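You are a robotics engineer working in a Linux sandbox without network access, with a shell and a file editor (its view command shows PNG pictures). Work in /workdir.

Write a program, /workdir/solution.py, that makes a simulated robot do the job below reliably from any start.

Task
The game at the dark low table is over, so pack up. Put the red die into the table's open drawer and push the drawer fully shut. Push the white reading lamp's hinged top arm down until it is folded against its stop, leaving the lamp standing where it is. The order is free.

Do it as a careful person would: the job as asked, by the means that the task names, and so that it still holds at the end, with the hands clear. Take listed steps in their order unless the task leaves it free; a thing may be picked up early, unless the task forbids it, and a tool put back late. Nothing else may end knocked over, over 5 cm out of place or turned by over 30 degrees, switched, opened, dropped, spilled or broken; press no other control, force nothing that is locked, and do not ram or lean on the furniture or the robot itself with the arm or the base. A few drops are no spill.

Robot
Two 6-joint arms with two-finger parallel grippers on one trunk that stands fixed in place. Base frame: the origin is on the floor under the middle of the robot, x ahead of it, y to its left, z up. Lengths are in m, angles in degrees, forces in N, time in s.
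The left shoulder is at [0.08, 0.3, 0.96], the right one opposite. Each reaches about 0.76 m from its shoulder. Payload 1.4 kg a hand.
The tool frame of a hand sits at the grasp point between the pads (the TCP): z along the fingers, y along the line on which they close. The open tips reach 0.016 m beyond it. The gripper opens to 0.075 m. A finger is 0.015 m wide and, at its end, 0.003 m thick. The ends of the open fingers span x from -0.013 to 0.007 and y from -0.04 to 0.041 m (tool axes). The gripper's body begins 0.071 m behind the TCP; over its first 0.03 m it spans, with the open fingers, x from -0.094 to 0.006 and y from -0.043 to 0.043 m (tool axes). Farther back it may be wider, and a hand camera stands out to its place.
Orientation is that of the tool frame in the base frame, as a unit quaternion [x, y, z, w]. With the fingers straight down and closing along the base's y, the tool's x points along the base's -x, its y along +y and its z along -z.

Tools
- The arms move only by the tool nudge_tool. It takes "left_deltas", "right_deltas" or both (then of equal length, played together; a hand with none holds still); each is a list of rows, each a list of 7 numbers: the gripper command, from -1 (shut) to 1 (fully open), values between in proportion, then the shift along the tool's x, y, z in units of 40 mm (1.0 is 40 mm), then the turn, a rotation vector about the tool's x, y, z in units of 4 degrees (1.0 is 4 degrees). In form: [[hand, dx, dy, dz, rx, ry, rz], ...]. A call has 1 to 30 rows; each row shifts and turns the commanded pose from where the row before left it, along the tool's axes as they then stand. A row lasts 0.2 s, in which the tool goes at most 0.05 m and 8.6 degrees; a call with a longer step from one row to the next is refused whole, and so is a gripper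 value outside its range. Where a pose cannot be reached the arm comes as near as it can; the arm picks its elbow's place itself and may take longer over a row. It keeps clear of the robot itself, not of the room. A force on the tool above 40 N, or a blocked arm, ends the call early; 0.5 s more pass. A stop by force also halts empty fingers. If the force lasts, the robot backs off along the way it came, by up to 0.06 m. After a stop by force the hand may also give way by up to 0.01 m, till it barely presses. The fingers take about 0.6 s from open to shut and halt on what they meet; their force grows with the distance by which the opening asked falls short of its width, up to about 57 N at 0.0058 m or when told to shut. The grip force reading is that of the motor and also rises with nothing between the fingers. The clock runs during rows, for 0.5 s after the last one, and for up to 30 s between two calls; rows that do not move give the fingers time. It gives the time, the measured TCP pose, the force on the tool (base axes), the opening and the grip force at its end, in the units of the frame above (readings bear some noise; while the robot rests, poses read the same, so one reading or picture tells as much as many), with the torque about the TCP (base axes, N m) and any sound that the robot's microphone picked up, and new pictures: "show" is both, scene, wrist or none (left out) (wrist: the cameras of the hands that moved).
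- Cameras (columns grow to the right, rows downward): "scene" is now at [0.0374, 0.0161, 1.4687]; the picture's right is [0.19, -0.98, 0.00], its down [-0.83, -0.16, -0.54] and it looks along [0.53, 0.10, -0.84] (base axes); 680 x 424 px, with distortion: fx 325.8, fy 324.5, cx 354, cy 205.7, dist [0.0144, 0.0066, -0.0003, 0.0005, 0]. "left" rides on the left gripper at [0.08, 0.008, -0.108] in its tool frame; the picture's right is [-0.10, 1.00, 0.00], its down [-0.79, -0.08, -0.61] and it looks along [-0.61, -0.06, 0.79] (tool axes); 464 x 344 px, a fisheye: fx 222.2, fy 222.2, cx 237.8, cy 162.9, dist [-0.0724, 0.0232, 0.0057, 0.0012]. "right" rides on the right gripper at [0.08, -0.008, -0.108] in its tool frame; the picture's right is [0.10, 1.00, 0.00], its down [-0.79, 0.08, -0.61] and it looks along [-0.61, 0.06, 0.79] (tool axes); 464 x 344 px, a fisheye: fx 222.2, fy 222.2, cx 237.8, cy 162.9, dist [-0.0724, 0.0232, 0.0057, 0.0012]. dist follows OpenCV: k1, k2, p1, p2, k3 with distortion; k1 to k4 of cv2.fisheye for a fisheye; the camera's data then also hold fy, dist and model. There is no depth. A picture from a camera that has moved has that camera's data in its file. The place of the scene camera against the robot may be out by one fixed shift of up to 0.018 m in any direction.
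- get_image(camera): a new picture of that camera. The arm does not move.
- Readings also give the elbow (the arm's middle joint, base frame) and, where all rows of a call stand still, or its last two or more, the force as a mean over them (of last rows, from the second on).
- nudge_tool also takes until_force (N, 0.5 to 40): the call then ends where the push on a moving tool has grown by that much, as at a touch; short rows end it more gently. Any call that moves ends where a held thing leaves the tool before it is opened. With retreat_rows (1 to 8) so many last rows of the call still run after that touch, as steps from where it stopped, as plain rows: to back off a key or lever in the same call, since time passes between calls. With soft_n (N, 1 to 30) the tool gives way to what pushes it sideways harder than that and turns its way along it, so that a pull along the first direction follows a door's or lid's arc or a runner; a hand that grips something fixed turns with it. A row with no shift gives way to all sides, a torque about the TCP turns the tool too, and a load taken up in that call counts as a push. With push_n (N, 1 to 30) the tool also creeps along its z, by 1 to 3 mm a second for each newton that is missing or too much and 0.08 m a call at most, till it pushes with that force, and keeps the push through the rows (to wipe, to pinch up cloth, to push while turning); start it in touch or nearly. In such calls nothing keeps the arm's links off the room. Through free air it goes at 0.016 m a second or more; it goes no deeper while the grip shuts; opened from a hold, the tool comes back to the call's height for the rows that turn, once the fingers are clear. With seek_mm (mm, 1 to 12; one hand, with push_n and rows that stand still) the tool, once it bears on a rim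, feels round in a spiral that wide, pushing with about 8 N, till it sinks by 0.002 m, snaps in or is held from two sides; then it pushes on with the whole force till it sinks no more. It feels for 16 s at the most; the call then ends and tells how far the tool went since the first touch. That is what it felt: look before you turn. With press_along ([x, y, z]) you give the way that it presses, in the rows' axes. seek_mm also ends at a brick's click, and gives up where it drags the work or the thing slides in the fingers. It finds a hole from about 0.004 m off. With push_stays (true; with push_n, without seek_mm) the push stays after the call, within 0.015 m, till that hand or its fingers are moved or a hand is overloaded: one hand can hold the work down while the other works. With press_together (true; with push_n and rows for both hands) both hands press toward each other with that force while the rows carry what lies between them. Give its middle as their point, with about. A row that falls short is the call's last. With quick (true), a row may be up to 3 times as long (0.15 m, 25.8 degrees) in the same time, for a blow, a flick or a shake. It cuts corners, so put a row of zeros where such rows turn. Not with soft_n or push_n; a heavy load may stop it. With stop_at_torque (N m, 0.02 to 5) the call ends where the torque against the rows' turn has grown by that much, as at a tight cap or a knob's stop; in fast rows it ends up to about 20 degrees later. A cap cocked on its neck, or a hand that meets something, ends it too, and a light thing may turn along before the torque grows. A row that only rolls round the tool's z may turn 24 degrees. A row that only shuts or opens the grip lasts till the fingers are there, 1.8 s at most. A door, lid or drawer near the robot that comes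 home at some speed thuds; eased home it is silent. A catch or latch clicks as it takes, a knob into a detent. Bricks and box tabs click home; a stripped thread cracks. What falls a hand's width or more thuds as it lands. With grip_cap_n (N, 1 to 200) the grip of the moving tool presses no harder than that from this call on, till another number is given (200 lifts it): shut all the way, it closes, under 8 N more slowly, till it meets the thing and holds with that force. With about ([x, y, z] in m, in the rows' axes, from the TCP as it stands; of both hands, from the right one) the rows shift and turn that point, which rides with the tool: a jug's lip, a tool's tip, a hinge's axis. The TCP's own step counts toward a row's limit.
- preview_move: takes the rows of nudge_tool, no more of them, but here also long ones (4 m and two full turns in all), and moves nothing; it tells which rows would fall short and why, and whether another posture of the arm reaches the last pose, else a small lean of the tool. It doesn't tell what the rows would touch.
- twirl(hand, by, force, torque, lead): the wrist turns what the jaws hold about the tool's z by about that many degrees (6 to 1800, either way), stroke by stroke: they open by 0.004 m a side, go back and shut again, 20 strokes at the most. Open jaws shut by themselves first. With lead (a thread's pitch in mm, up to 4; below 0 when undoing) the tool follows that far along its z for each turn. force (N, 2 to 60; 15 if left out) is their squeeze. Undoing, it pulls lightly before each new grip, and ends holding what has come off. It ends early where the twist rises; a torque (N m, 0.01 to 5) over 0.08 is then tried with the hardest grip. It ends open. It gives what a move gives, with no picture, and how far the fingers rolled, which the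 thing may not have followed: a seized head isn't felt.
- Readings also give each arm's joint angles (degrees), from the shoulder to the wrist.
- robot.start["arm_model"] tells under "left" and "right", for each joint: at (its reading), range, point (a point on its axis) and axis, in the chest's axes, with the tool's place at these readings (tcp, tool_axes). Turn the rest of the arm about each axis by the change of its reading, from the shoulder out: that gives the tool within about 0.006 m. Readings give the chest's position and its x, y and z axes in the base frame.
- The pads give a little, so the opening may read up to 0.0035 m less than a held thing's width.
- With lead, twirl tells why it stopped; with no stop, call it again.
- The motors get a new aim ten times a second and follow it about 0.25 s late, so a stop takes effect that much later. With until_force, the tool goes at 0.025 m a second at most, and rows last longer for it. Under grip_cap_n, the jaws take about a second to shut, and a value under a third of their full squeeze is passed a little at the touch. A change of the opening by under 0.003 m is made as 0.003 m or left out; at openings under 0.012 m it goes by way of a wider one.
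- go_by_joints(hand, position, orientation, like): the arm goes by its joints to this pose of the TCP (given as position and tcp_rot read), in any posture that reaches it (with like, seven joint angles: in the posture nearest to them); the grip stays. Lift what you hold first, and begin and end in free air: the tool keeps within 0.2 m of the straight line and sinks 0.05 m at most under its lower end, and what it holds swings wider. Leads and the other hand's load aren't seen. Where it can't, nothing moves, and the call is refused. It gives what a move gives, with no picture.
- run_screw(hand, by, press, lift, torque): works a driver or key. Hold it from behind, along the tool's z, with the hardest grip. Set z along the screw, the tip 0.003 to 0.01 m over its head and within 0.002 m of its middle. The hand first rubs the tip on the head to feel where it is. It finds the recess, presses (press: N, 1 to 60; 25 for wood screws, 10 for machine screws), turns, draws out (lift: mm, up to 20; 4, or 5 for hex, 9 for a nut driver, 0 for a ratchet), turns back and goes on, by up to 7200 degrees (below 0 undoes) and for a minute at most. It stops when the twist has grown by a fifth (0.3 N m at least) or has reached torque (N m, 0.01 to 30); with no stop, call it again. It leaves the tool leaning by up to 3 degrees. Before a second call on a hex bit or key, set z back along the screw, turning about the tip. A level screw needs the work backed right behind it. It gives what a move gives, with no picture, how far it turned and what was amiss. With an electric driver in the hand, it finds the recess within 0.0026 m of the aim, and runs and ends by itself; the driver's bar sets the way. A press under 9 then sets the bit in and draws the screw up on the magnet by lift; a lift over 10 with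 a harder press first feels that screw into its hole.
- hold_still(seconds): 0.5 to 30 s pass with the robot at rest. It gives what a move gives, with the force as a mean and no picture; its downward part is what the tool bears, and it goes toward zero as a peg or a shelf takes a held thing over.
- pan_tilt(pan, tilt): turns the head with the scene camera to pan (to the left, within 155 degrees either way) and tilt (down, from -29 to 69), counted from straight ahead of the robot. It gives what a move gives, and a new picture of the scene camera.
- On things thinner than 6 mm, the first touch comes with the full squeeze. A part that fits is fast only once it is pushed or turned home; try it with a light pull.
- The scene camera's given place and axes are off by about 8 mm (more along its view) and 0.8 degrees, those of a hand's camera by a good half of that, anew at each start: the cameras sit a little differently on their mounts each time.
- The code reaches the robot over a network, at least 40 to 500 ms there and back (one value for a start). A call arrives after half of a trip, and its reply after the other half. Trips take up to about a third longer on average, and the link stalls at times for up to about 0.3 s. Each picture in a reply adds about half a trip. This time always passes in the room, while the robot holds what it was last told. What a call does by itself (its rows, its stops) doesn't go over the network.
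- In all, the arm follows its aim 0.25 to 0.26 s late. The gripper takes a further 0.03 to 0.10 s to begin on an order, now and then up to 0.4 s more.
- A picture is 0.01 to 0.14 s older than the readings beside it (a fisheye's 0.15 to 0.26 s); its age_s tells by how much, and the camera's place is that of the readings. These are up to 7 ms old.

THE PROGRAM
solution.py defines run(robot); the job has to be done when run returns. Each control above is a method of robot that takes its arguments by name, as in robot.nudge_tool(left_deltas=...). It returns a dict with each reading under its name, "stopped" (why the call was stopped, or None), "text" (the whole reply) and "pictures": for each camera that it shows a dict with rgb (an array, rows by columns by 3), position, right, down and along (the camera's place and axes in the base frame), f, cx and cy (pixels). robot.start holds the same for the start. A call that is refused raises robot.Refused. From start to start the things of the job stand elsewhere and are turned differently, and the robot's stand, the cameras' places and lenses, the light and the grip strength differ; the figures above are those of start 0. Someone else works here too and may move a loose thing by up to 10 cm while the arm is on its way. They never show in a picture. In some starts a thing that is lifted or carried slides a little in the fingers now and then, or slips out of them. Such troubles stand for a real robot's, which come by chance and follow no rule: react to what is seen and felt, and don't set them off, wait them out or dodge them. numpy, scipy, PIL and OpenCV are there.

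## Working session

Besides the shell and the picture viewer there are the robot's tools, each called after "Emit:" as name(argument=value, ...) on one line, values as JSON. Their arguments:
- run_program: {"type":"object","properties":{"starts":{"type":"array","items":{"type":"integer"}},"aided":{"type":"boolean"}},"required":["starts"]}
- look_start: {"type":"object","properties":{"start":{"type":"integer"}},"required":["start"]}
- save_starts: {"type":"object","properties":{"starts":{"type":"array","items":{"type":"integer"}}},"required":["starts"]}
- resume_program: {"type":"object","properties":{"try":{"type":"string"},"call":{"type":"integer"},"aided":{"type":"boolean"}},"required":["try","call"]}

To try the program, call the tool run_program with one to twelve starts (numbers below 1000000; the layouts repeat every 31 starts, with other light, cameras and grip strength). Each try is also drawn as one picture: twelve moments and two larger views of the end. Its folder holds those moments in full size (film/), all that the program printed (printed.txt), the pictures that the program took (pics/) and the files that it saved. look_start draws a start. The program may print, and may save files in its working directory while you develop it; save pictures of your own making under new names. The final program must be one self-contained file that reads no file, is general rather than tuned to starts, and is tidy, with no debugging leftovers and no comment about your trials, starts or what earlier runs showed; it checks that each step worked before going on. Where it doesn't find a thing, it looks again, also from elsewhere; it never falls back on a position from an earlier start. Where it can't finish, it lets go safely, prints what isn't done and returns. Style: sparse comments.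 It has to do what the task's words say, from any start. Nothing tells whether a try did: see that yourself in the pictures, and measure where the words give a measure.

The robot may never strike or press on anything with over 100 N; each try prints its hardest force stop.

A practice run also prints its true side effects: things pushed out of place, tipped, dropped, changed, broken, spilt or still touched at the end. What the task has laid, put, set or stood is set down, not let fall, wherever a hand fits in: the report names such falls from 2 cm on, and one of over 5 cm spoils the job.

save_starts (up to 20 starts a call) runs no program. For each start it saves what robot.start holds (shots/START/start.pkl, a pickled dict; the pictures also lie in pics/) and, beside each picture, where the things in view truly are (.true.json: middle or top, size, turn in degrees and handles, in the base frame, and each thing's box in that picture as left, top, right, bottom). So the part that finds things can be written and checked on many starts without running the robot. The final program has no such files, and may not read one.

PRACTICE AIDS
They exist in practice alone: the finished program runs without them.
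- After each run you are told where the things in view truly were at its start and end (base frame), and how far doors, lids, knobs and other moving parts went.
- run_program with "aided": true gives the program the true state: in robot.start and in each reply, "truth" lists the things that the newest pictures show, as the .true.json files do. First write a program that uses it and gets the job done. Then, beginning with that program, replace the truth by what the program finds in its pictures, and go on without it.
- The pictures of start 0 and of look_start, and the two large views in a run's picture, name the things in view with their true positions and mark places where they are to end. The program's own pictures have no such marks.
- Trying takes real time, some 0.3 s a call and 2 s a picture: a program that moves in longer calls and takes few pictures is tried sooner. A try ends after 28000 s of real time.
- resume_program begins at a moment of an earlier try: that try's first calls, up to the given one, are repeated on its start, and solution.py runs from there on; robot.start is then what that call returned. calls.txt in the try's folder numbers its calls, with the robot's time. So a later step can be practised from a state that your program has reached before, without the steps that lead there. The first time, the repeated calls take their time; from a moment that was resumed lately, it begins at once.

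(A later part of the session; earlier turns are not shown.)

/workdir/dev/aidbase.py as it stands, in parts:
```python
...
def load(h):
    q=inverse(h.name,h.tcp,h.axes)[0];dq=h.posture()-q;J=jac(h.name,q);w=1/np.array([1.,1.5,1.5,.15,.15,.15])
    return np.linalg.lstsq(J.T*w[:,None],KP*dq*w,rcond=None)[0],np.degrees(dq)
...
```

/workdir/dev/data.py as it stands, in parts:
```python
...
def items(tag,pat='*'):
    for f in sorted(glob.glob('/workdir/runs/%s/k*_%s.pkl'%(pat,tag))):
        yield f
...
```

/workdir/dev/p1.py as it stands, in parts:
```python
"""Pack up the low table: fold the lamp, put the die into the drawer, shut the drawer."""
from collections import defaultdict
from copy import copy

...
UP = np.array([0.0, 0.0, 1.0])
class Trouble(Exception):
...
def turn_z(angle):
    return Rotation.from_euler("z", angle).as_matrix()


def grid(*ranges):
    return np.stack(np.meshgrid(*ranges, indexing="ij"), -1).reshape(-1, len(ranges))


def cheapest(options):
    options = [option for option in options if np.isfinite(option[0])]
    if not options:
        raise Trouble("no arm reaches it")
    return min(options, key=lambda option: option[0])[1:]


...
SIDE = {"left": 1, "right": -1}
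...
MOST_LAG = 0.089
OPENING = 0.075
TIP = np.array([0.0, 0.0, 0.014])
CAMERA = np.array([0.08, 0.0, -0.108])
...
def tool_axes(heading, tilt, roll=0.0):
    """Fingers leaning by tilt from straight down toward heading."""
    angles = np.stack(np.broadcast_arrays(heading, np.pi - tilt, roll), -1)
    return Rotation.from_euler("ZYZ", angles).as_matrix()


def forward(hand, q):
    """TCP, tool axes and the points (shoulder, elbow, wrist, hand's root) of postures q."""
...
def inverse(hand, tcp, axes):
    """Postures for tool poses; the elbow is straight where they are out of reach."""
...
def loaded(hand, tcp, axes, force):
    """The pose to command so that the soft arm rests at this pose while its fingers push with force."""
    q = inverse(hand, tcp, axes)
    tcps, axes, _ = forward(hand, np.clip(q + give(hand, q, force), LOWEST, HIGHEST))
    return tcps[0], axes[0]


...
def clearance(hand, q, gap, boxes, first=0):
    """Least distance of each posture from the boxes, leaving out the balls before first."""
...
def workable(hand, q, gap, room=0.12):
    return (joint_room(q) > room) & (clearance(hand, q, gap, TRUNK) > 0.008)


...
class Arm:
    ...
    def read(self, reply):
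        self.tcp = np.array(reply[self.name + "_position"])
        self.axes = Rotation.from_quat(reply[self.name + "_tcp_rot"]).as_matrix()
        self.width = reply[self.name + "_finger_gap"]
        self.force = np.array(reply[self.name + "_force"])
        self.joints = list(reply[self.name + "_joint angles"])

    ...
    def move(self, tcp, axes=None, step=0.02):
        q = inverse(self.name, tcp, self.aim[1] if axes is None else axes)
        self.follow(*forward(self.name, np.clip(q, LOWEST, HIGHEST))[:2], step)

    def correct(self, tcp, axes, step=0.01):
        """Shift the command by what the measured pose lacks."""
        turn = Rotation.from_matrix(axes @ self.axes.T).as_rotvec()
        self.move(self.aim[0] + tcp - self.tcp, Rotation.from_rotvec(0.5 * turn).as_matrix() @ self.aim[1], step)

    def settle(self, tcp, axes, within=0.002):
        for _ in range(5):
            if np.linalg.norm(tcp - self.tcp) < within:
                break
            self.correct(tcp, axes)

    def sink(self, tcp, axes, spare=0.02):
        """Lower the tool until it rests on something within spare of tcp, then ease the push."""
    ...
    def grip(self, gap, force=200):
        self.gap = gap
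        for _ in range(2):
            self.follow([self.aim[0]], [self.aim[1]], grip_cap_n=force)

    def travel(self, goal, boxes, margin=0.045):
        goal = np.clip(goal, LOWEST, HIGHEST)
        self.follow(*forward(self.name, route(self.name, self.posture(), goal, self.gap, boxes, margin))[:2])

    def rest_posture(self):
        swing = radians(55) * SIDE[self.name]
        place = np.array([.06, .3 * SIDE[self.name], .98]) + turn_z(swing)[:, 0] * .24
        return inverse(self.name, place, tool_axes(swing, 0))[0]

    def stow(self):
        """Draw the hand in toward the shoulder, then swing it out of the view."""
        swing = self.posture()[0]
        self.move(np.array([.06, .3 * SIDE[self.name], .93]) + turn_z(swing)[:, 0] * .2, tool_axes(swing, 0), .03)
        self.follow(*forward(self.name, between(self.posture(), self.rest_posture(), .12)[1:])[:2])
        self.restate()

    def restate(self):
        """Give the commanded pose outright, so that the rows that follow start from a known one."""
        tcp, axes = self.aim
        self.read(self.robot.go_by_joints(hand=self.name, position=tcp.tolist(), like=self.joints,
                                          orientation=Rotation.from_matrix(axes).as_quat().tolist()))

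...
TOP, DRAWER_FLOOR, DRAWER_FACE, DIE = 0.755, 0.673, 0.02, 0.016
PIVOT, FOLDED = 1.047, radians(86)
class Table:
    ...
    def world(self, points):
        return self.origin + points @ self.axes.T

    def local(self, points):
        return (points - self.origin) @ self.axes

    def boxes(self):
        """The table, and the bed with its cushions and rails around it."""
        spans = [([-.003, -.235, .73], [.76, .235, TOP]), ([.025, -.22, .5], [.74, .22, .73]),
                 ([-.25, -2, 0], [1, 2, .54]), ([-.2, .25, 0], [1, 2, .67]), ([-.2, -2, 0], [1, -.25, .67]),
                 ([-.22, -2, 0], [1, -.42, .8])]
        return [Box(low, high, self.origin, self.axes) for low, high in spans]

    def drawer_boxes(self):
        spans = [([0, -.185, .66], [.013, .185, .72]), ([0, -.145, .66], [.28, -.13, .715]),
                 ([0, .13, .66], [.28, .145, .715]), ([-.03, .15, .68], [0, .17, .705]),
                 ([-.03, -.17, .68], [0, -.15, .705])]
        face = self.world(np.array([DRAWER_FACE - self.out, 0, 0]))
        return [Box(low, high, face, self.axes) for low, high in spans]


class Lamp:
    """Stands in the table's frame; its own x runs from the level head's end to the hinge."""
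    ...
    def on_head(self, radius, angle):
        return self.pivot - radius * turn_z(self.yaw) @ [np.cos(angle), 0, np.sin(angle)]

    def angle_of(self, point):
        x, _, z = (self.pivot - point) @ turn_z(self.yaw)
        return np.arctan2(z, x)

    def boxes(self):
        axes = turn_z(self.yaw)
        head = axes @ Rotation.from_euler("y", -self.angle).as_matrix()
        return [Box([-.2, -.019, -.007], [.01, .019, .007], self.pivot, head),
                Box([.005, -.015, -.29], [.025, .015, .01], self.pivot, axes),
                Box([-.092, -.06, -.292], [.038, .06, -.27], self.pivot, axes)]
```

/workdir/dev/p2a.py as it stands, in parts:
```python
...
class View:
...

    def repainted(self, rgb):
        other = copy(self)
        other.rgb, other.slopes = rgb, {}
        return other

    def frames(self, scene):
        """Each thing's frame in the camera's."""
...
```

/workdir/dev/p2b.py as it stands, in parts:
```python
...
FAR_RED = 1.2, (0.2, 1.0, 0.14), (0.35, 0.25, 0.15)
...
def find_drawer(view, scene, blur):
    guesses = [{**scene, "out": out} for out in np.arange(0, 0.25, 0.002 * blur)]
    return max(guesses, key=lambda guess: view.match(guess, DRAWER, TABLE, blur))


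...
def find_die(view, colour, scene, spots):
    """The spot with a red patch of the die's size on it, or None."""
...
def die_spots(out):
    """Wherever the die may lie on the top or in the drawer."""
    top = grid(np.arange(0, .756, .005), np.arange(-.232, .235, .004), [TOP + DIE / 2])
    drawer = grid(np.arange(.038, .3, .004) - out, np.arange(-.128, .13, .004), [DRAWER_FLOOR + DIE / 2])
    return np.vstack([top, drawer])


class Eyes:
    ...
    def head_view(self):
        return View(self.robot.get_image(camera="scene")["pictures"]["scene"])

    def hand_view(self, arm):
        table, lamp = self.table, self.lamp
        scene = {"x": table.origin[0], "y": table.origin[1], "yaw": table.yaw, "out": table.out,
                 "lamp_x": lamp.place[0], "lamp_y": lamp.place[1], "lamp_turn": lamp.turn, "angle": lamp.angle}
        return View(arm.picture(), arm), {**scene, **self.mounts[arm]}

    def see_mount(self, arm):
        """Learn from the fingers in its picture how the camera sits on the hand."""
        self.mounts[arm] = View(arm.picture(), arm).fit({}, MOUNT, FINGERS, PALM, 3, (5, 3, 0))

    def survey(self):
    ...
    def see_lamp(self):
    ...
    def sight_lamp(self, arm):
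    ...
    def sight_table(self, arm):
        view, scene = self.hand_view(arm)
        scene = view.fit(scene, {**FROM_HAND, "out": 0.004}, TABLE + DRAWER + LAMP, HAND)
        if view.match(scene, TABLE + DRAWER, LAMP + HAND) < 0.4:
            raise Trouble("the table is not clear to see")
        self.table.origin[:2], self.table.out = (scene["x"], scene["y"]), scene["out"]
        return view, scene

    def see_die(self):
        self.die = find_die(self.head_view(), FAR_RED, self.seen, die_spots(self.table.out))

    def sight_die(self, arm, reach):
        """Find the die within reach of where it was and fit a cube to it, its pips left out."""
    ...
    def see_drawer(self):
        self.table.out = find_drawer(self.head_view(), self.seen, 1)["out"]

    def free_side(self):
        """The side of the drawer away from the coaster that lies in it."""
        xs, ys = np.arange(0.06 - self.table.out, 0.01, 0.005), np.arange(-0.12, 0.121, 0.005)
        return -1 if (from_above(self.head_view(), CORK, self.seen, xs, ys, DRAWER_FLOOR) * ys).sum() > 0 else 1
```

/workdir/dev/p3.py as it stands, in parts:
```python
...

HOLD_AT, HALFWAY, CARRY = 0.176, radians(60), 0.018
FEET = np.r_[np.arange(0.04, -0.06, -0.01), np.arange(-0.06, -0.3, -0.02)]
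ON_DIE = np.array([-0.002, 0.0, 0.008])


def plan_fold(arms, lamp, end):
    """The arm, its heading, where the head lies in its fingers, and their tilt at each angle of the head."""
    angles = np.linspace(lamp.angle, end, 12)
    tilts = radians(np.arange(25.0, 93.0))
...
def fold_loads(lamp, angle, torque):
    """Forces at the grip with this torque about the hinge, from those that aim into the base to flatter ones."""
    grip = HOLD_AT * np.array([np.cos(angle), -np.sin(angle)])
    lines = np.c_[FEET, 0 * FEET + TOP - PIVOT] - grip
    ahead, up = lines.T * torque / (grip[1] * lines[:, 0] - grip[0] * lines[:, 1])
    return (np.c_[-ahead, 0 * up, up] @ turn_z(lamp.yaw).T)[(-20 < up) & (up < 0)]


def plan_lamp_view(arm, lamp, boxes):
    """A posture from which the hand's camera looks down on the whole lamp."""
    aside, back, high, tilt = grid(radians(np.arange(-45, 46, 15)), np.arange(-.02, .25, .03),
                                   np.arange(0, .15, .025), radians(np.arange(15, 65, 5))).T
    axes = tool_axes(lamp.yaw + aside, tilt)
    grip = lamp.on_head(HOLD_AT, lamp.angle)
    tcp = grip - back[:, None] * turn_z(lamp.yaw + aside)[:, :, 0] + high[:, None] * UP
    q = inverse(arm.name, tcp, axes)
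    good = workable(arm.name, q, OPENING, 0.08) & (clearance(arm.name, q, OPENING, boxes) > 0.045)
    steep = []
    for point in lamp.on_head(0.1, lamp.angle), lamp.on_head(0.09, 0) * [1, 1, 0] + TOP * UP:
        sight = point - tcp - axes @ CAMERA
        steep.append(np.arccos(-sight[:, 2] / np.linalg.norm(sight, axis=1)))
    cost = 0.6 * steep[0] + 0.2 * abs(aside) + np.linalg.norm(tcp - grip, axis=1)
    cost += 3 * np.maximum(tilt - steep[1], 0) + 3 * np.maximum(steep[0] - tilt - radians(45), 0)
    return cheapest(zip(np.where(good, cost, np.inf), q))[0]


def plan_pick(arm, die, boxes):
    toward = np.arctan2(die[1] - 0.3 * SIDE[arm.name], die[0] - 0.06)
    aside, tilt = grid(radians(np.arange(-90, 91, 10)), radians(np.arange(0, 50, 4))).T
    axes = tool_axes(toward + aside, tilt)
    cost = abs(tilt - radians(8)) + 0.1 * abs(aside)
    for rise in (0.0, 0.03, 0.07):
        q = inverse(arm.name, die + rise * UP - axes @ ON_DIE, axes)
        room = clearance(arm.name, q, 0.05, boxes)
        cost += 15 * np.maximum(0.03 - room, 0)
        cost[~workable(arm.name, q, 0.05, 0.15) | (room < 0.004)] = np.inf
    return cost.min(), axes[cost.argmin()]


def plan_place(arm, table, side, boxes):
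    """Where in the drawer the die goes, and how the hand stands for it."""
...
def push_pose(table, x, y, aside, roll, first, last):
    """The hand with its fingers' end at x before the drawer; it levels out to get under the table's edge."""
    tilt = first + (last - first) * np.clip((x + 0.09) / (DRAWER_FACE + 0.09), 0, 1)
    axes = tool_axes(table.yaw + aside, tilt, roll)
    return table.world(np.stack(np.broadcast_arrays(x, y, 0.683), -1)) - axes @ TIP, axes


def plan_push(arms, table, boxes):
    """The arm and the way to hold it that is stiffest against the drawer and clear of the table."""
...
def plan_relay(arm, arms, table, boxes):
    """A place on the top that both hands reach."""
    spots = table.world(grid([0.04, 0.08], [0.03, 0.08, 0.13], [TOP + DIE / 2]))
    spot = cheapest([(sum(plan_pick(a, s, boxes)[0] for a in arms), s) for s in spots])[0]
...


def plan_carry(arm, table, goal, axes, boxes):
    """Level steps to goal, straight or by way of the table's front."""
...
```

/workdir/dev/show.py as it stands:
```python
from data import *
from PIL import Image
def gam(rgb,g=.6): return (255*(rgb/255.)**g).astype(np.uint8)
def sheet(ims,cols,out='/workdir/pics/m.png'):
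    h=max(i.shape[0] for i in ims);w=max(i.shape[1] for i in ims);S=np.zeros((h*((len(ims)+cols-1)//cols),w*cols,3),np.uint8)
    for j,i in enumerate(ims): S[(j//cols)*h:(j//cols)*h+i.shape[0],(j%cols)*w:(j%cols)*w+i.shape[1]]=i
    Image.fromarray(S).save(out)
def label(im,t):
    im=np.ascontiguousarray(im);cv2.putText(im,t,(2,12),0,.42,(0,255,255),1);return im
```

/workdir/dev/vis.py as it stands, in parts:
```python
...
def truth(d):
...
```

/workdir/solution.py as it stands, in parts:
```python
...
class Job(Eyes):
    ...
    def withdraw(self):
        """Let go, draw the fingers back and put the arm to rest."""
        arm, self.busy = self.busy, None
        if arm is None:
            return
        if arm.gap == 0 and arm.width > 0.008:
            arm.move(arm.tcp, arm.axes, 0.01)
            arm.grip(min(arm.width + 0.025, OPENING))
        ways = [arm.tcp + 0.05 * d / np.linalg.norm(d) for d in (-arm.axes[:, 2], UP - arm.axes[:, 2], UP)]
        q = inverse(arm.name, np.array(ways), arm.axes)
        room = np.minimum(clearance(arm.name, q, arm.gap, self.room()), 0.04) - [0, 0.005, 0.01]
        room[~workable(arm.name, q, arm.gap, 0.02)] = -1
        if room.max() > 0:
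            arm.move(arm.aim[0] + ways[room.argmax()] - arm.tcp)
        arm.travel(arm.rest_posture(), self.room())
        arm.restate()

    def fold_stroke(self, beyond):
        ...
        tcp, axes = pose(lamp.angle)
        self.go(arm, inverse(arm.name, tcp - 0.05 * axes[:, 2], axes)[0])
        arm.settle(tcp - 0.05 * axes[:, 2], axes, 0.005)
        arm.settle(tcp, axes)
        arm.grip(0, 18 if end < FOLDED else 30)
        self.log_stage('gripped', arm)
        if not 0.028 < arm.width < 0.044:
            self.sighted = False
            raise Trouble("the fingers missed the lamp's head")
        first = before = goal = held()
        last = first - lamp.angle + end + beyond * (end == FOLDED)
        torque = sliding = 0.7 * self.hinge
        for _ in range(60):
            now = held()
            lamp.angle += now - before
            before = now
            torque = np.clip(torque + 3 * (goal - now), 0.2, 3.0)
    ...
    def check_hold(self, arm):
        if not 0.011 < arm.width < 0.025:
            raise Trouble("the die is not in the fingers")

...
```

View /workdir/pics/m.png

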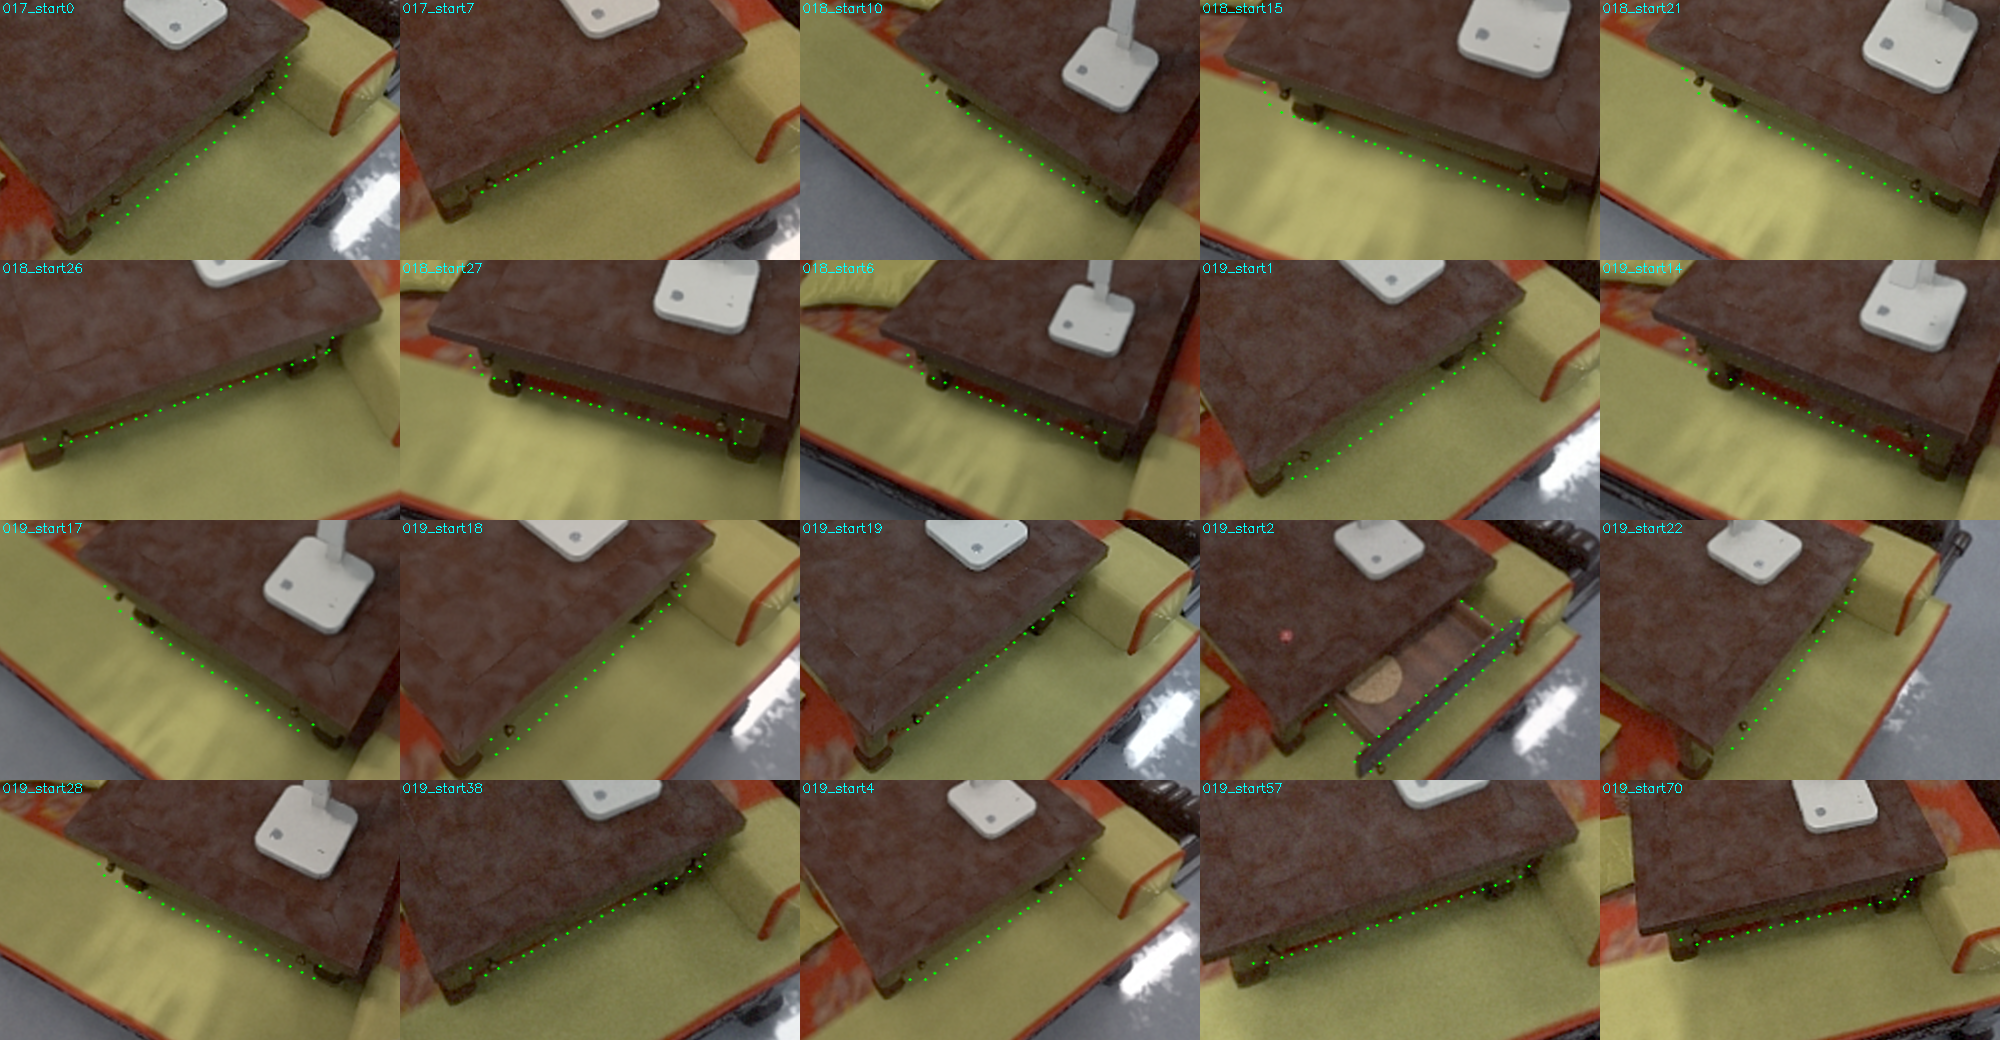

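```bash
cd /workdir/dev && python3 - <<'E'
s=open('p2b.py').read()
s=s.replace('''        self.table.out = find_drawer(self.head_view(), self.seen, 1)["out"]
''','''        """In the shadow under the top the front is hard to make out, so there the felt place counts."""
        out = find_drawer(self.head_view(), self.seen, 1)["out"]
        self.table.out = out if out > 0.04 else min(out, self.table.out)
''')
open('p2b.py','w').write(s)
s=open('p3.py').read()
old=s[s.index("def plan_lamp_view"):s.index("def plan_pick")]
new='''def plan_view(arm, near, heading, highest, lowest, boxes):
    """A posture close to near whose picture looks down on everything from highest to lowest, and its cost."""
    aside, back, high, tilt = grid(radians(np.arange(-45, 46, 15)), np.arange(-.05, .25, .03),
                                   np.arange(0, .2, .025), radians(np.arange(0, 65, 5))).T
    axes = tool_axes(heading + aside, tilt)
    tcp = near - back[:, None] * turn_z(heading + aside)[:, :, 0] + high[:, None] * UP
    q = inverse(arm.name, tcp, axes)
    good = workable(arm.name, q, OPENING, 0.08) & (clearance(arm.name, q, OPENING, boxes) > 0.045)
    sights = np.array([highest, lowest])[:, None] - tcp - axes @ CAMERA
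    upper, lower = np.arctan2((sights * turn_z(heading + aside)[:, :, 0]).sum(-1), -sights[..., 2])
    cost = 0.6 * upper + 0.2 * abs(aside) + np.linalg.norm(tcp - near, axis=1)
    cost += 3 * np.maximum(tilt - lower, 0) + 3 * np.maximum(upper - tilt - radians(45), 0)
    cost[~good] = np.inf
    return cost.min(), q[cost.argmin()]


def plan_lamp_view(arm, lamp, boxes):
    base = lamp.on_head(0.09, 0) + (TOP - PIVOT) * UP
    return plan_view(arm, lamp.on_head(HOLD_AT, lamp.angle), lamp.yaw, lamp.on_head(0.1, lamp.angle), base, boxes)


def plan_drawer_view(arm, table, boxes):
    near, top, front = table.world(np.array([[-.03, 0, TOP + .08], [.2, 0, TOP], [DRAWER_FACE - table.out, 0, .66]]))
    return plan_view(arm, near, table.yaw, top, front, boxes)


'''
s=s.replace(old,new);open('p3.py','w').write(s)
E
cat > g16.py <<'E'
from vis import *
import pickle
exec(open('p3.py').read())
F=pickle.load(open('first.pkl','rb'));seen=set()
class A_:
    def __init__(s,n): s.name=n
for run in F:
    T=truth(get(list(items('lamp',run))[0]));k=tuple(np.round([T['x'],T['y'],T['yaw']],2))
    if k in seen: continue
    seen.add(k);t=Table(T['x'],T['y'],T['yaw'],.12);l=Lamp(t,{**T,'angle':FOLDED});room=t.boxes()+t.drawer_boxes()+l.boxes();row=[]
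    for n in SIDE:
        c,q=plan_drawer_view(A_(n),t,room);tcp,ax,_=forward(n,q);cam=t.local(tcp[0]+ax[0]@CAMERA);z=ax[0][:,2]@t.axes
        row.append('%s %.2f cam %s tilt %.0f aside %.0f place %.1f'%(n,c,cam.round(2),np.degrees(np.arccos(-z[2])),np.degrees(np.arctan2(-(ax[0][:,0]@t.axes)[1],-(ax[0][:,0]@t.axes)[0])),plan_place(A_(n),t,-1,room)[0]))
    print(run.ljust(12),' | '.join(row))
E
python3 g16.py
```

```text
017_start0   left 0.93 cam [-0.18  0.15  0.95] tilt 25 aside -45 place inf | right 0.72 cam [-0.21 -0.    1.02] tilt 15 aside -0 place 0.1
017_start7   left 0.74 cam [-0.11  0.08  0.98] tilt 10 aside -45 place 0.1 | right 0.72 cam [-0.21 -0.    1.02] tilt 15 aside -0 place 0.1
018_start10  left 0.71 cam [-0.21 -0.    1.04] tilt 15 aside 0 place 0.1 | right 0.78 cam [-0.16 -0.07  0.97] tilt 15 aside 30 place 0.1
018_start15  left 0.72 cam [-0.21 -0.    1.02] tilt 15 aside -0 place 0.1 | right 0.65 cam [-0.13 -0.    1.04] tilt 5 aside -0 place 0.1
018_start21  left 0.70 cam [-0.2  -0.    1.05] tilt 10 aside 0 place 0.1 | right 0.65 cam [-0.13  0.    1.04] tilt 5 aside 0 place 0.1
018_start26  left 0.84 cam [-0.19  0.09  0.96] tilt 20 aside -30 place 0.6 | right 0.64 cam [-0.12 -0.    1.07] tilt 0 aside -0 place 0.1
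018_start27  left 0.81 cam [-0.25  0.    0.95] tilt 25 aside 0 place 0.5 | right 0.65 cam [-0.13 -0.    1.04] tilt 5 aside 0 place 0.1
018_start6   left 0.81 cam [-0.25  0.    0.95] tilt 25 aside 0 place 0.5 | right 0.75 cam [-0.21 -0.    0.96] tilt 20 aside 0 place 0.1
019_start1   left 0.78 cam [-0.16  0.07  0.97] tilt 15 aside -30 place 0.5 | right 0.71 cam [-0.21  0.    1.04] tilt 15 aside -0 place 0.1
019_start18  left 0.84 cam [-0.14  0.11  0.93] tilt 20 aside -45 place 0.8 | right 0.67 cam [-0.17 -0.    1.03] tilt 10 aside -0 place 0.1
019_start22  left 1.34 cam [-0.24  0.21  0.82] tilt 60 aside -45 place inf | right 0.71 cam [-0.21  0.    1.04] tilt 15 aside -0 place 0.1
019_start70  left 0.80 cam [-0.21  0.05  0.96] tilt 20 aside -15 place 0.2 | right 0.65 cam [-0.13  0.    1.04] tilt 5 aside -0 place 0.1
```

```bash
cd /workdir/dev && cp p4.py p4_aided.py && python3 - <<'E'
s=open('p3.py').read()
s=s.replace('''def plan_view(arm, near, heading, highest, lowest, boxes):
    """A posture close to near whose picture looks down on everything from highest to lowest, and its cost."""''',
'''def plan_view(arm, heading, near, highest, lowest, boxes, slant=0.0):
    """A posture close to near whose picture spans from highest to lowest, seen at a slant from straight down."""''')
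s=s.replace("cost = 0.6 * upper + 0.2","cost = 0.6 * abs(upper - slant) + 0.2")
s=s.replace("return cost.min(), q[cost.argmin()]\n\n\ndef plan_lamp_view","return cost.min(), arm, q[cost.argmin()]\n\n\ndef plan_lamp_view")
s=s.replace("plan_view(arm, lamp.on_head(HOLD_AT, lamp.angle), lamp.yaw, lamp.on_head(0.1, lamp.angle), base, boxes)","plan_view(arm, lamp.yaw, lamp.on_head(HOLD_AT, lamp.angle), lamp.on_head(0.1, lamp.angle), base, boxes)")
old=s[s.index("def plan_drawer_view"):s.index("def plan_pick")]
s=s.replace(old,'')
s=s.replace("HOLD_AT, HALFWAY, CARRY = 0.176, radians(60), 0.018\n","HOLD_AT, HALFWAY, BEYOND, CARRY = 0.176, radians(60), radians(4), 0.018\n")
s=s.replace("ON_DIE = np.array([-0.002, 0.0, 0.008])\n","""ON_DIE = np.array([-0.002, 0.0, 0.008])
# Views for a hand's camera in the table's frame: near, highest and lowest point, and slant.
ON_DRAWER = [(-.03, 0, .835), (.2, 0, TOP), (-.1, 0, .66)], 0.0
INTO_DRAWER = [(-.1, 0, .78), (.12, 0, .68), (-.08, 0, .7)], radians(68)
OVER_TOP = [[(.1, y, .9), (.4, y, TOP), (.05, y, TOP)] for y in (0.1, -0.15)]
""")
open('p3.py','w').write(s)
E
cat > p4.py <<'E'


# ---- The job

class Job(Eyes):
    def __init__(self, robot):
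        super().__init__(robot)
        self.arms = [Arm(robot, name) for name in SIDE]
        self.busy = self.sighted = None
        self.hinge, self.pushed_from = 0.5, -np.inf
        self.over_drawer = self.home = False

    def prepare(self):
        for arm in self.arms:
            arm.stow()
            self.see_mount(arm)
        self.survey()

    def room(self):
        return self.table.boxes() + self.table.drawer_boxes() + self.lamp.boxes()

    def go(self, arm, goal, gap):
        if self.busy is not arm:
            self.withdraw()
        self.busy, arm.gap = arm, gap
        arm.travel(goal, self.room())

    def look(self, arms, points, slant=0.0):
        points = self.table.world(np.array(points))
        arm, posture = cheapest(plan_view(a, self.table.yaw, *points, self.room(), slant) for a in arms)
        self.go(arm, posture, OPENING)
        return self.sight_table(arm)

    def withdraw(self):
        """Let go, draw the fingers back and put the arm to rest."""
        arm = self.busy
        if arm is None:
            return
        if arm.gap == 0 and arm.width > 0.008:
            arm.move(arm.tcp, arm.axes, 0.01)
            arm.grip(min(arm.width + 0.025, OPENING))
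        ways = [arm.tcp + 0.05 * d / np.linalg.norm(d) for d in (-arm.axes[:, 2], UP - arm.axes[:, 2], UP)]
        q = inverse(arm.name, np.array(ways), arm.axes)
        room = np.minimum(clearance(arm.name, q, arm.gap, self.room()), 0.04) - [0, 0.005, 0.01]
        room[~workable(arm.name, q, arm.gap, 0.02)] = -1
        if room.max() > 0:
            arm.move(arm.aim[0] + ways[room.argmax()] - arm.tcp)
        arm.travel(arm.rest_posture(), self.room())
        self.busy = None
        arm.restate()

    def lamp_folded(self):
        """The head is on its stop when a firm push has brought it no farther."""
        self.see_lamp()
        return FOLDED - radians(3) < self.lamp.angle < self.pushed_from + radians(1)

    def fold_lamp(self):
        """Hold the head by its sides and push it down: halfway, or from there on to its stop."""
        lamp, start = self.lamp, self.lamp.angle
        end = HALFWAY if start < HALFWAY - radians(15) else FOLDED
        lamp.angle = min(lamp.angle, end - radians(1))
        arm = plan_fold(self.arms, lamp, end)[0]
        if self.sighted is not arm:
            self.go(*cheapest([plan_lamp_view(arm, lamp, self.room())]), OPENING)
            self.sight_lamp(arm)
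            lamp.angle = min(lamp.angle, end - radians(1))
        _, heading, hold, angles, tilts = plan_fold([arm], lamp, end)

        def pose(angle):
            axes = tool_axes(heading, np.interp(angle, angles, tilts))
            return lamp.on_head(HOLD_AT, angle) - axes @ hold, axes

        self.sighted = None
        tcp, axes = pose(lamp.angle)
        self.go(arm, inverse(arm.name, tcp - 0.05 * axes[:, 2], axes)[0], OPENING)
        arm.settle(tcp - 0.05 * axes[:, 2], axes, 0.005)
        self.check_lamp(arm)
        arm.settle(*pose(lamp.angle))
        arm.grip(0, 18 if end < FOLDED else 30)
        if not 0.028 < arm.width < 0.044:
            raise Trouble("the fingers missed the lamp's head")
        self.sighted = arm
        self.turn_head(arm, pose, hold, end + BEYOND * (end == FOLDED))
        self.pushed_from = start
        arm.move(arm.tcp, arm.axes, 0.012)
        arm.grip(OPENING)

    def turn_head(self, arm, pose, hold, end):
        """Lead the head along its arc. The force aims at the base, so that the lamp stays standing."""
        lamp = self.lamp
        lead = lamp.angle_of(arm.tcp + arm.axes @ hold) - lamp.angle
        first = goal = lamp.angle
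        torque = sliding = 0.7 * self.hinge
        for _ in range(60):
            now = lamp.angle_of(arm.tcp + arm.axes @ hold) - lead
            lamp.angle = min(now, FOLDED)
            torque = np.clip(torque + 3 * (goal - now), 0.2, 3.0)
            if now > goal - radians(1) > first:
                sliding = self.hinge = torque
            if now > end or torque >= 3.0 or (now > FOLDED - radians(5) and torque > sliding + 0.9):
                break
            goal = now + np.clip(end + radians(1) - now, radians(2), radians(4))
            loads = fold_loads(lamp, min(goal + lead, FOLDED), torque)
            aims = [loaded(arm.name, *pose(goal + lead), load) for load in loads]
            lags = np.array([np.linalg.norm(aim[0] - arm.tcp) for aim in aims])
            if not aims or lags.min() > MOST_LAG + 0.006:
                break
            arm.move(*aims[np.maximum(lags, MOST_LAG).argmin()], 0.01)

    def die_inside(self):
        self.see_die()
        for points, slant in [INTO_DRAWER, ON_DRAWER] + [(points, 0.0) for points in OVER_TOP]:
            if self.die is None:
                with suppress(Trouble):
                    view, scene = self.look(self.arms, points, slant)
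                    self.die = find_die(view, FAR_RED, scene, die_spots(self.table.out))
        self.withdraw()
        if self.die is not None:
            return self.die[2] < TOP
        if not self.over_drawer:
            raise Trouble("the die is not to be seen")
        print("The die left the fingers in the drawer, but it is out of sight there.")
        return True

    def put_die(self):
        """Take the die to the drawer, or to where the other hand can take it on."""
        table, lamp = self.table, self.lamp.boxes()
        side = self.free_side()
        picks = {arm: plan_pick(arm, table.world(self.die), lamp)[0] for arm in self.arms}
        costs = {arm: picks[arm] + plan_place(arm, table, side, self.room())[0] for arm in self.arms}
        direct = np.isfinite(min(costs.values()))
        arm = cheapest((costs[a] if direct else picks[a], a) for a in self.arms)[0]
        self.look([arm], *ON_DRAWER)
        spot, axes = plan_place(arm, table, side, self.room())[1:] if direct else plan_relay(arm, self.arms, table, lamp)
        self.pick(arm)
        taken = arm.tcp + arm.axes @ ON_DIE, arm.axes
        try:
            self.carry(arm, spot, axes, taken[0][2])
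        except Trouble:
            if self.holds(arm):
                self.carry(arm, *taken, taken[0][2])
            raise

    def pick(self, arm):
        self.over_drawer = False
        die = self.table.world(self.die)
        axes = plan_pick(arm, die, self.lamp.boxes())[1]
        self.go(arm, inverse(arm.name, die + 0.07 * UP - axes @ ON_DIE, axes)[0], 0.05)
        for rise, reach in (0.07, 0.036), (0.03, 0.009):
            arm.settle(die + rise * UP - axes @ ON_DIE, axes, 0.004)
            die = self.sight_die(arm, reach)
        spot = die - axes @ ON_DIE
        for rise in (0.02, 0.014, 0.014):
            arm.settle(spot + rise * UP, axes)
            arm.sink(spot, axes)
            miss = (self.sight_die(arm, 0.009) - arm.tcp - arm.axes @ ON_DIE) * [1, 1, 0]
            if np.linalg.norm(miss) < 0.005:
                break
            spot = spot + miss
        arm.grip(0)

    def holds(self, arm):
        return arm.gap == 0 and 0.011 < arm.width < 0.025

    def carry(self, arm, spot, axes, level):
        """Take the die, which lay at this level, low over the top to spot and set it down there."""
        def check():
            if not self.holds(arm):
                raise Trouble("the die is not in the fingers")

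        check()
        arm.settle(np.r_[arm.tcp[:2], level + CARRY - (arm.axes @ ON_DIE)[2]], arm.axes, 0.004)
        x, y, z = self.table.local(spot)
        edge = self.table.world(np.array([max(x, 0.025), y, level + CARRY])) - axes @ ON_DIE
        for tcp, frame in zip(*plan_carry(arm, self.table, edge, axes, self.lamp.boxes())):
            check()
            arm.correct(tcp, frame, 0.015)
        check()
        self.over_drawer = z < TOP
        arm.settle(np.r_[(spot - axes @ ON_DIE)[:2], edge[2]], axes, 0.004)
        check()
        arm.sink(spot - axes @ ON_DIE, axes)
        arm.grip(0.035)
        arm.correct(arm.tcp + 0.04 * UP, axes)

    def drawer_shut(self):
        self.see_drawer()
        return self.home and self.table.out < 0.02

    def shut_drawer(self):
        """Push on the drawer's front with the shut fingers until more force takes it no farther."""
        table, self.home = self.table, False
        arm, way = plan_push(self.arms, table, table.boxes() + self.lamp.boxes())
        ahead = table.axes[:, 0]
        goal = DRAWER_FACE - table.out - 0.035
        tcp, axes = push_pose(table, goal, *way)
        self.go(arm, inverse(arm.name, tcp, axes)[0], 0)
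        arm.settle(tcp, axes, 0.003)
        bias, force, sliding, still = arm.aim[0] - tcp, 0.0, 0.0, 0
        bias -= ahead * (bias @ ahead)
        for _ in range(60):
            now = table.local(arm.tcp + arm.axes @ TIP)[0]
            table.out = np.clip(DRAWER_FACE - now, 0, table.out)
            bias = np.clip(bias + 0.5 * (push_pose(table, now, *way)[0] - arm.tcp), -0.025, 0.025)
            force = np.clip(force + 180 * (goal - now), 0, 45)
            still = still + 1 if goal - now > 0.007 else 0
            sliding = sliding if still else force
            self.home = now > DRAWER_FACE - 0.02 and still > 1
            if self.home and force > sliding + 10 or now > DRAWER_FACE + 0.035 or arm.force @ ahead < -30:
                break
            goal = now + 0.01
            aim = loaded(arm.name, *push_pose(table, goal, *way), force * ahead)
            if np.linalg.norm(aim[0] + bias - arm.tcp) > MOST_LAG:
                break
            arm.move(aim[0] + bias, aim[1], 0.008)
        arm.move(*push_pose(table, now - 0.03, *way), 0.012)

    def keep_at(self, step, done, attempts):
        """Repeat a step until, with the arms out of the way, its work is seen to be done."""
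        for left in range(attempts, -1, -1):
            try:
                self.withdraw()
                if done():
                    return True
                if left:
                    step()
            except (Trouble, self.robot.Refused) as trouble:
                print("Interrupted:", trouble)
        return False


def run(robot):
    job = Job(robot)
    try:
        job.prepare()
    except (Trouble, robot.Refused) as trouble:
        print("Nothing is done:", trouble)
        return
    job.keep_at(job.fold_lamp, job.lamp_folded, 6)
    inside = job.keep_at(job.put_die, job.die_inside, 7)
    shut = inside and job.keep_at(job.shut_drawer, job.drawer_shut, 3)
    folded = job.keep_at(job.fold_lamp, job.lamp_folded, 1)
    undone = [task for task, done in (("fold the lamp", folded), ("put the die into the drawer", inside),
                                      ("shut the drawer", shut)) if not done]
    print("Not done: " + "; ".join(undone) if undone else "Done.")
E
sed -i 's/^from copy import copy$/from contextlib import suppress/' p1.py
python3 - <<'E'
s=open('p2a.py').read()
s=s.replace('''    def repainted(self, rgb):
        other = copy(self)
        other.rgb, other.slopes = rgb, {}
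        return other

''','');open('p2a.py','w').write(s)
E
cat > hooks.py <<'E'


# ==== dev hooks
import pickle,sys,traceback
_S=dict(n=0,T={},tag='x',arm=None,lines=[])
def _truth():
    T=_S['T']
    if 'low table drawer' not in T or 'reading lamp head' not in T: return None
    dr=T['low table drawer'];X=-np.array(dr['axis']);X/=np.linalg.norm(X);o=np.mean(dr['handles'],0)+X*dr['now'];t=Table(o[0],o[1],np.arctan2(X[1],X[0]),dr['now'])
    h=T['reading lamp head'];p=t.local(np.array(h['pivot']));ax=h['axis']
    return t,Lamp(t,dict(lamp_x=p[0],lamp_y=p[1],lamp_turn=np.arctan2(-ax[0],ax[1])-t.yaw,angle=-radians(h['now'])))
class _R:
    def __init__(s,r): s._r=r;s._up(r.start)
    def _up(s,r): _S['T'].update({x['name']:x for x in (r.get('truth') or [])})
    def __getattr__(s,n): return getattr(s._r,n)
    def get_image(s,camera):
        r=s._r.get_image(camera=camera);s._up(r);_S['n']+=1;j=_S['job'];a=[x for x in j.arms if x.name==camera]
        f=sys._getframe(1);tags=[]
        while f: tags.append(f.f_code.co_name);f=f.f_back
        tag=[t for t in tags if t[:3] in('see','sig','che','sur','fre')][0]
        est=j.table and dict(table=(*j.table.origin[:2],j.table.yaw,j.table.out),lamp=(j.lamp.place.copy(),j.lamp.turn,j.lamp.angle),die=j.die,seen=j.seen,mount=a and j.mounts.get(a[0]))
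        pickle.dump(dict(tag=tag,pics=r['pictures'],truth=dict(_S['T']),est=est,arm=a and (a[0].name,a[0].tcp,a[0].axes,a[0].width) or None),open('k%03d_%s.pkl'%(_S['n'],tag.replace('_','')),'wb'))
        return r
def _mm(v): return (np.array(v)*1000).round().astype(int).tolist()
def _wrap(name,after):
    f=getattr(Job,name)
    def g(s,*a,**k):
        r=f(s,*a,**k);after(s,*a);return r
    setattr(Job,name,g)
def _lamp(tag):
    def p(s,*a):
        T=_truth();l=s.lamp;t='%s ang %.1f turn %.1f at %s'%(tag,np.degrees(l.angle),np.degrees(l.turn),_mm(l.place-PIVOT*UP))
        if T: t+=' | true %.1f %.1f %s griperr %s'%(np.degrees(T[1].angle),np.degrees(T[1].turn),_mm(T[1].place[:2]),_mm((l.on_head(.176,l.angle)-T[1].on_head(.176,T[1].angle))@T[0].axes))
        print(t)
    return p
def _table(s,*a):
    T=_truth();print('table',_mm(s.table.origin[:2]),'out',_mm(s.table.out),T and ('err',_mm((s.table.origin-T[0].origin)@T[0].axes),'yaw %.1f'%np.degrees(s.table.yaw-T[0].yaw),_mm(T[0].out)) or '','home',s.home)
def _die(s,*a):
    T=_truth();d=_S['T'].get('dice')
    print('die',s.die is not None and _mm(s.die),T and d and s.die is not None and ('err',_mm((s.table.world(s.die)-d['centre'])@T[0].axes)) or '',a and ('tcp',_mm((a[0].tcp+a[0].axes@ON_DIE-s.table.world(s.die))@s.table.axes)) or '')
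if not hasattr(Job,'check_lamp'): Job.check_lamp=lambda s,arm:s.hand_view(arm)
def check_lamp(s,arm,f=Job.check_lamp): return f(s,arm)
Job.check_lamp=check_lamp
_wrap('see_lamp',_lamp('see'));_wrap('sight_lamp',_lamp('sight'));_wrap('turn_head',lambda s,arm,pose,hold,end:print(' pushed to %.1f hinge %.2f lag %.0f'%(np.degrees(s.lamp.angle_of(arm.tcp+arm.axes@hold)),s.hinge,1000*np.linalg.norm(arm.aim[0]-arm.tcp))))
for _n in('survey','sight_table','see_drawer'): _wrap(_n,_table)
_wrap('see_die',_die);_wrap('sight_die',_die);_wrap('pick',lambda s,arm:print(' grip',arm.name,_mm(arm.width)))
_init=Job.__init__
def _i(s,r): _init(s,r);_S['job']=s
Job.__init__=_i
_print=print
def print(*a):
    if a and a[0]=='Interrupted:': a=a+([(f.name,f.lineno) for f in traceback.extract_tb(sys.exc_info()[2]) if f.name!='g'][1:5],)
    _print(*a)
_run=run
def run(robot): _run(_R(robot))
E
cat > mk.sh <<'E'
#!/bin/bash
cd /workdir/dev; cat p1.py p2a.py p2b.py p3.py p4.py $1 > ../solution.py; python3 -c "import ast;ast.parse(open('/workdir/solution.py').read())"; wc ../solution.py
E
chmod +x mk.sh; ./mk.sh hooks.py
```

```text
 1205  7215 59885 ../solution.py
```

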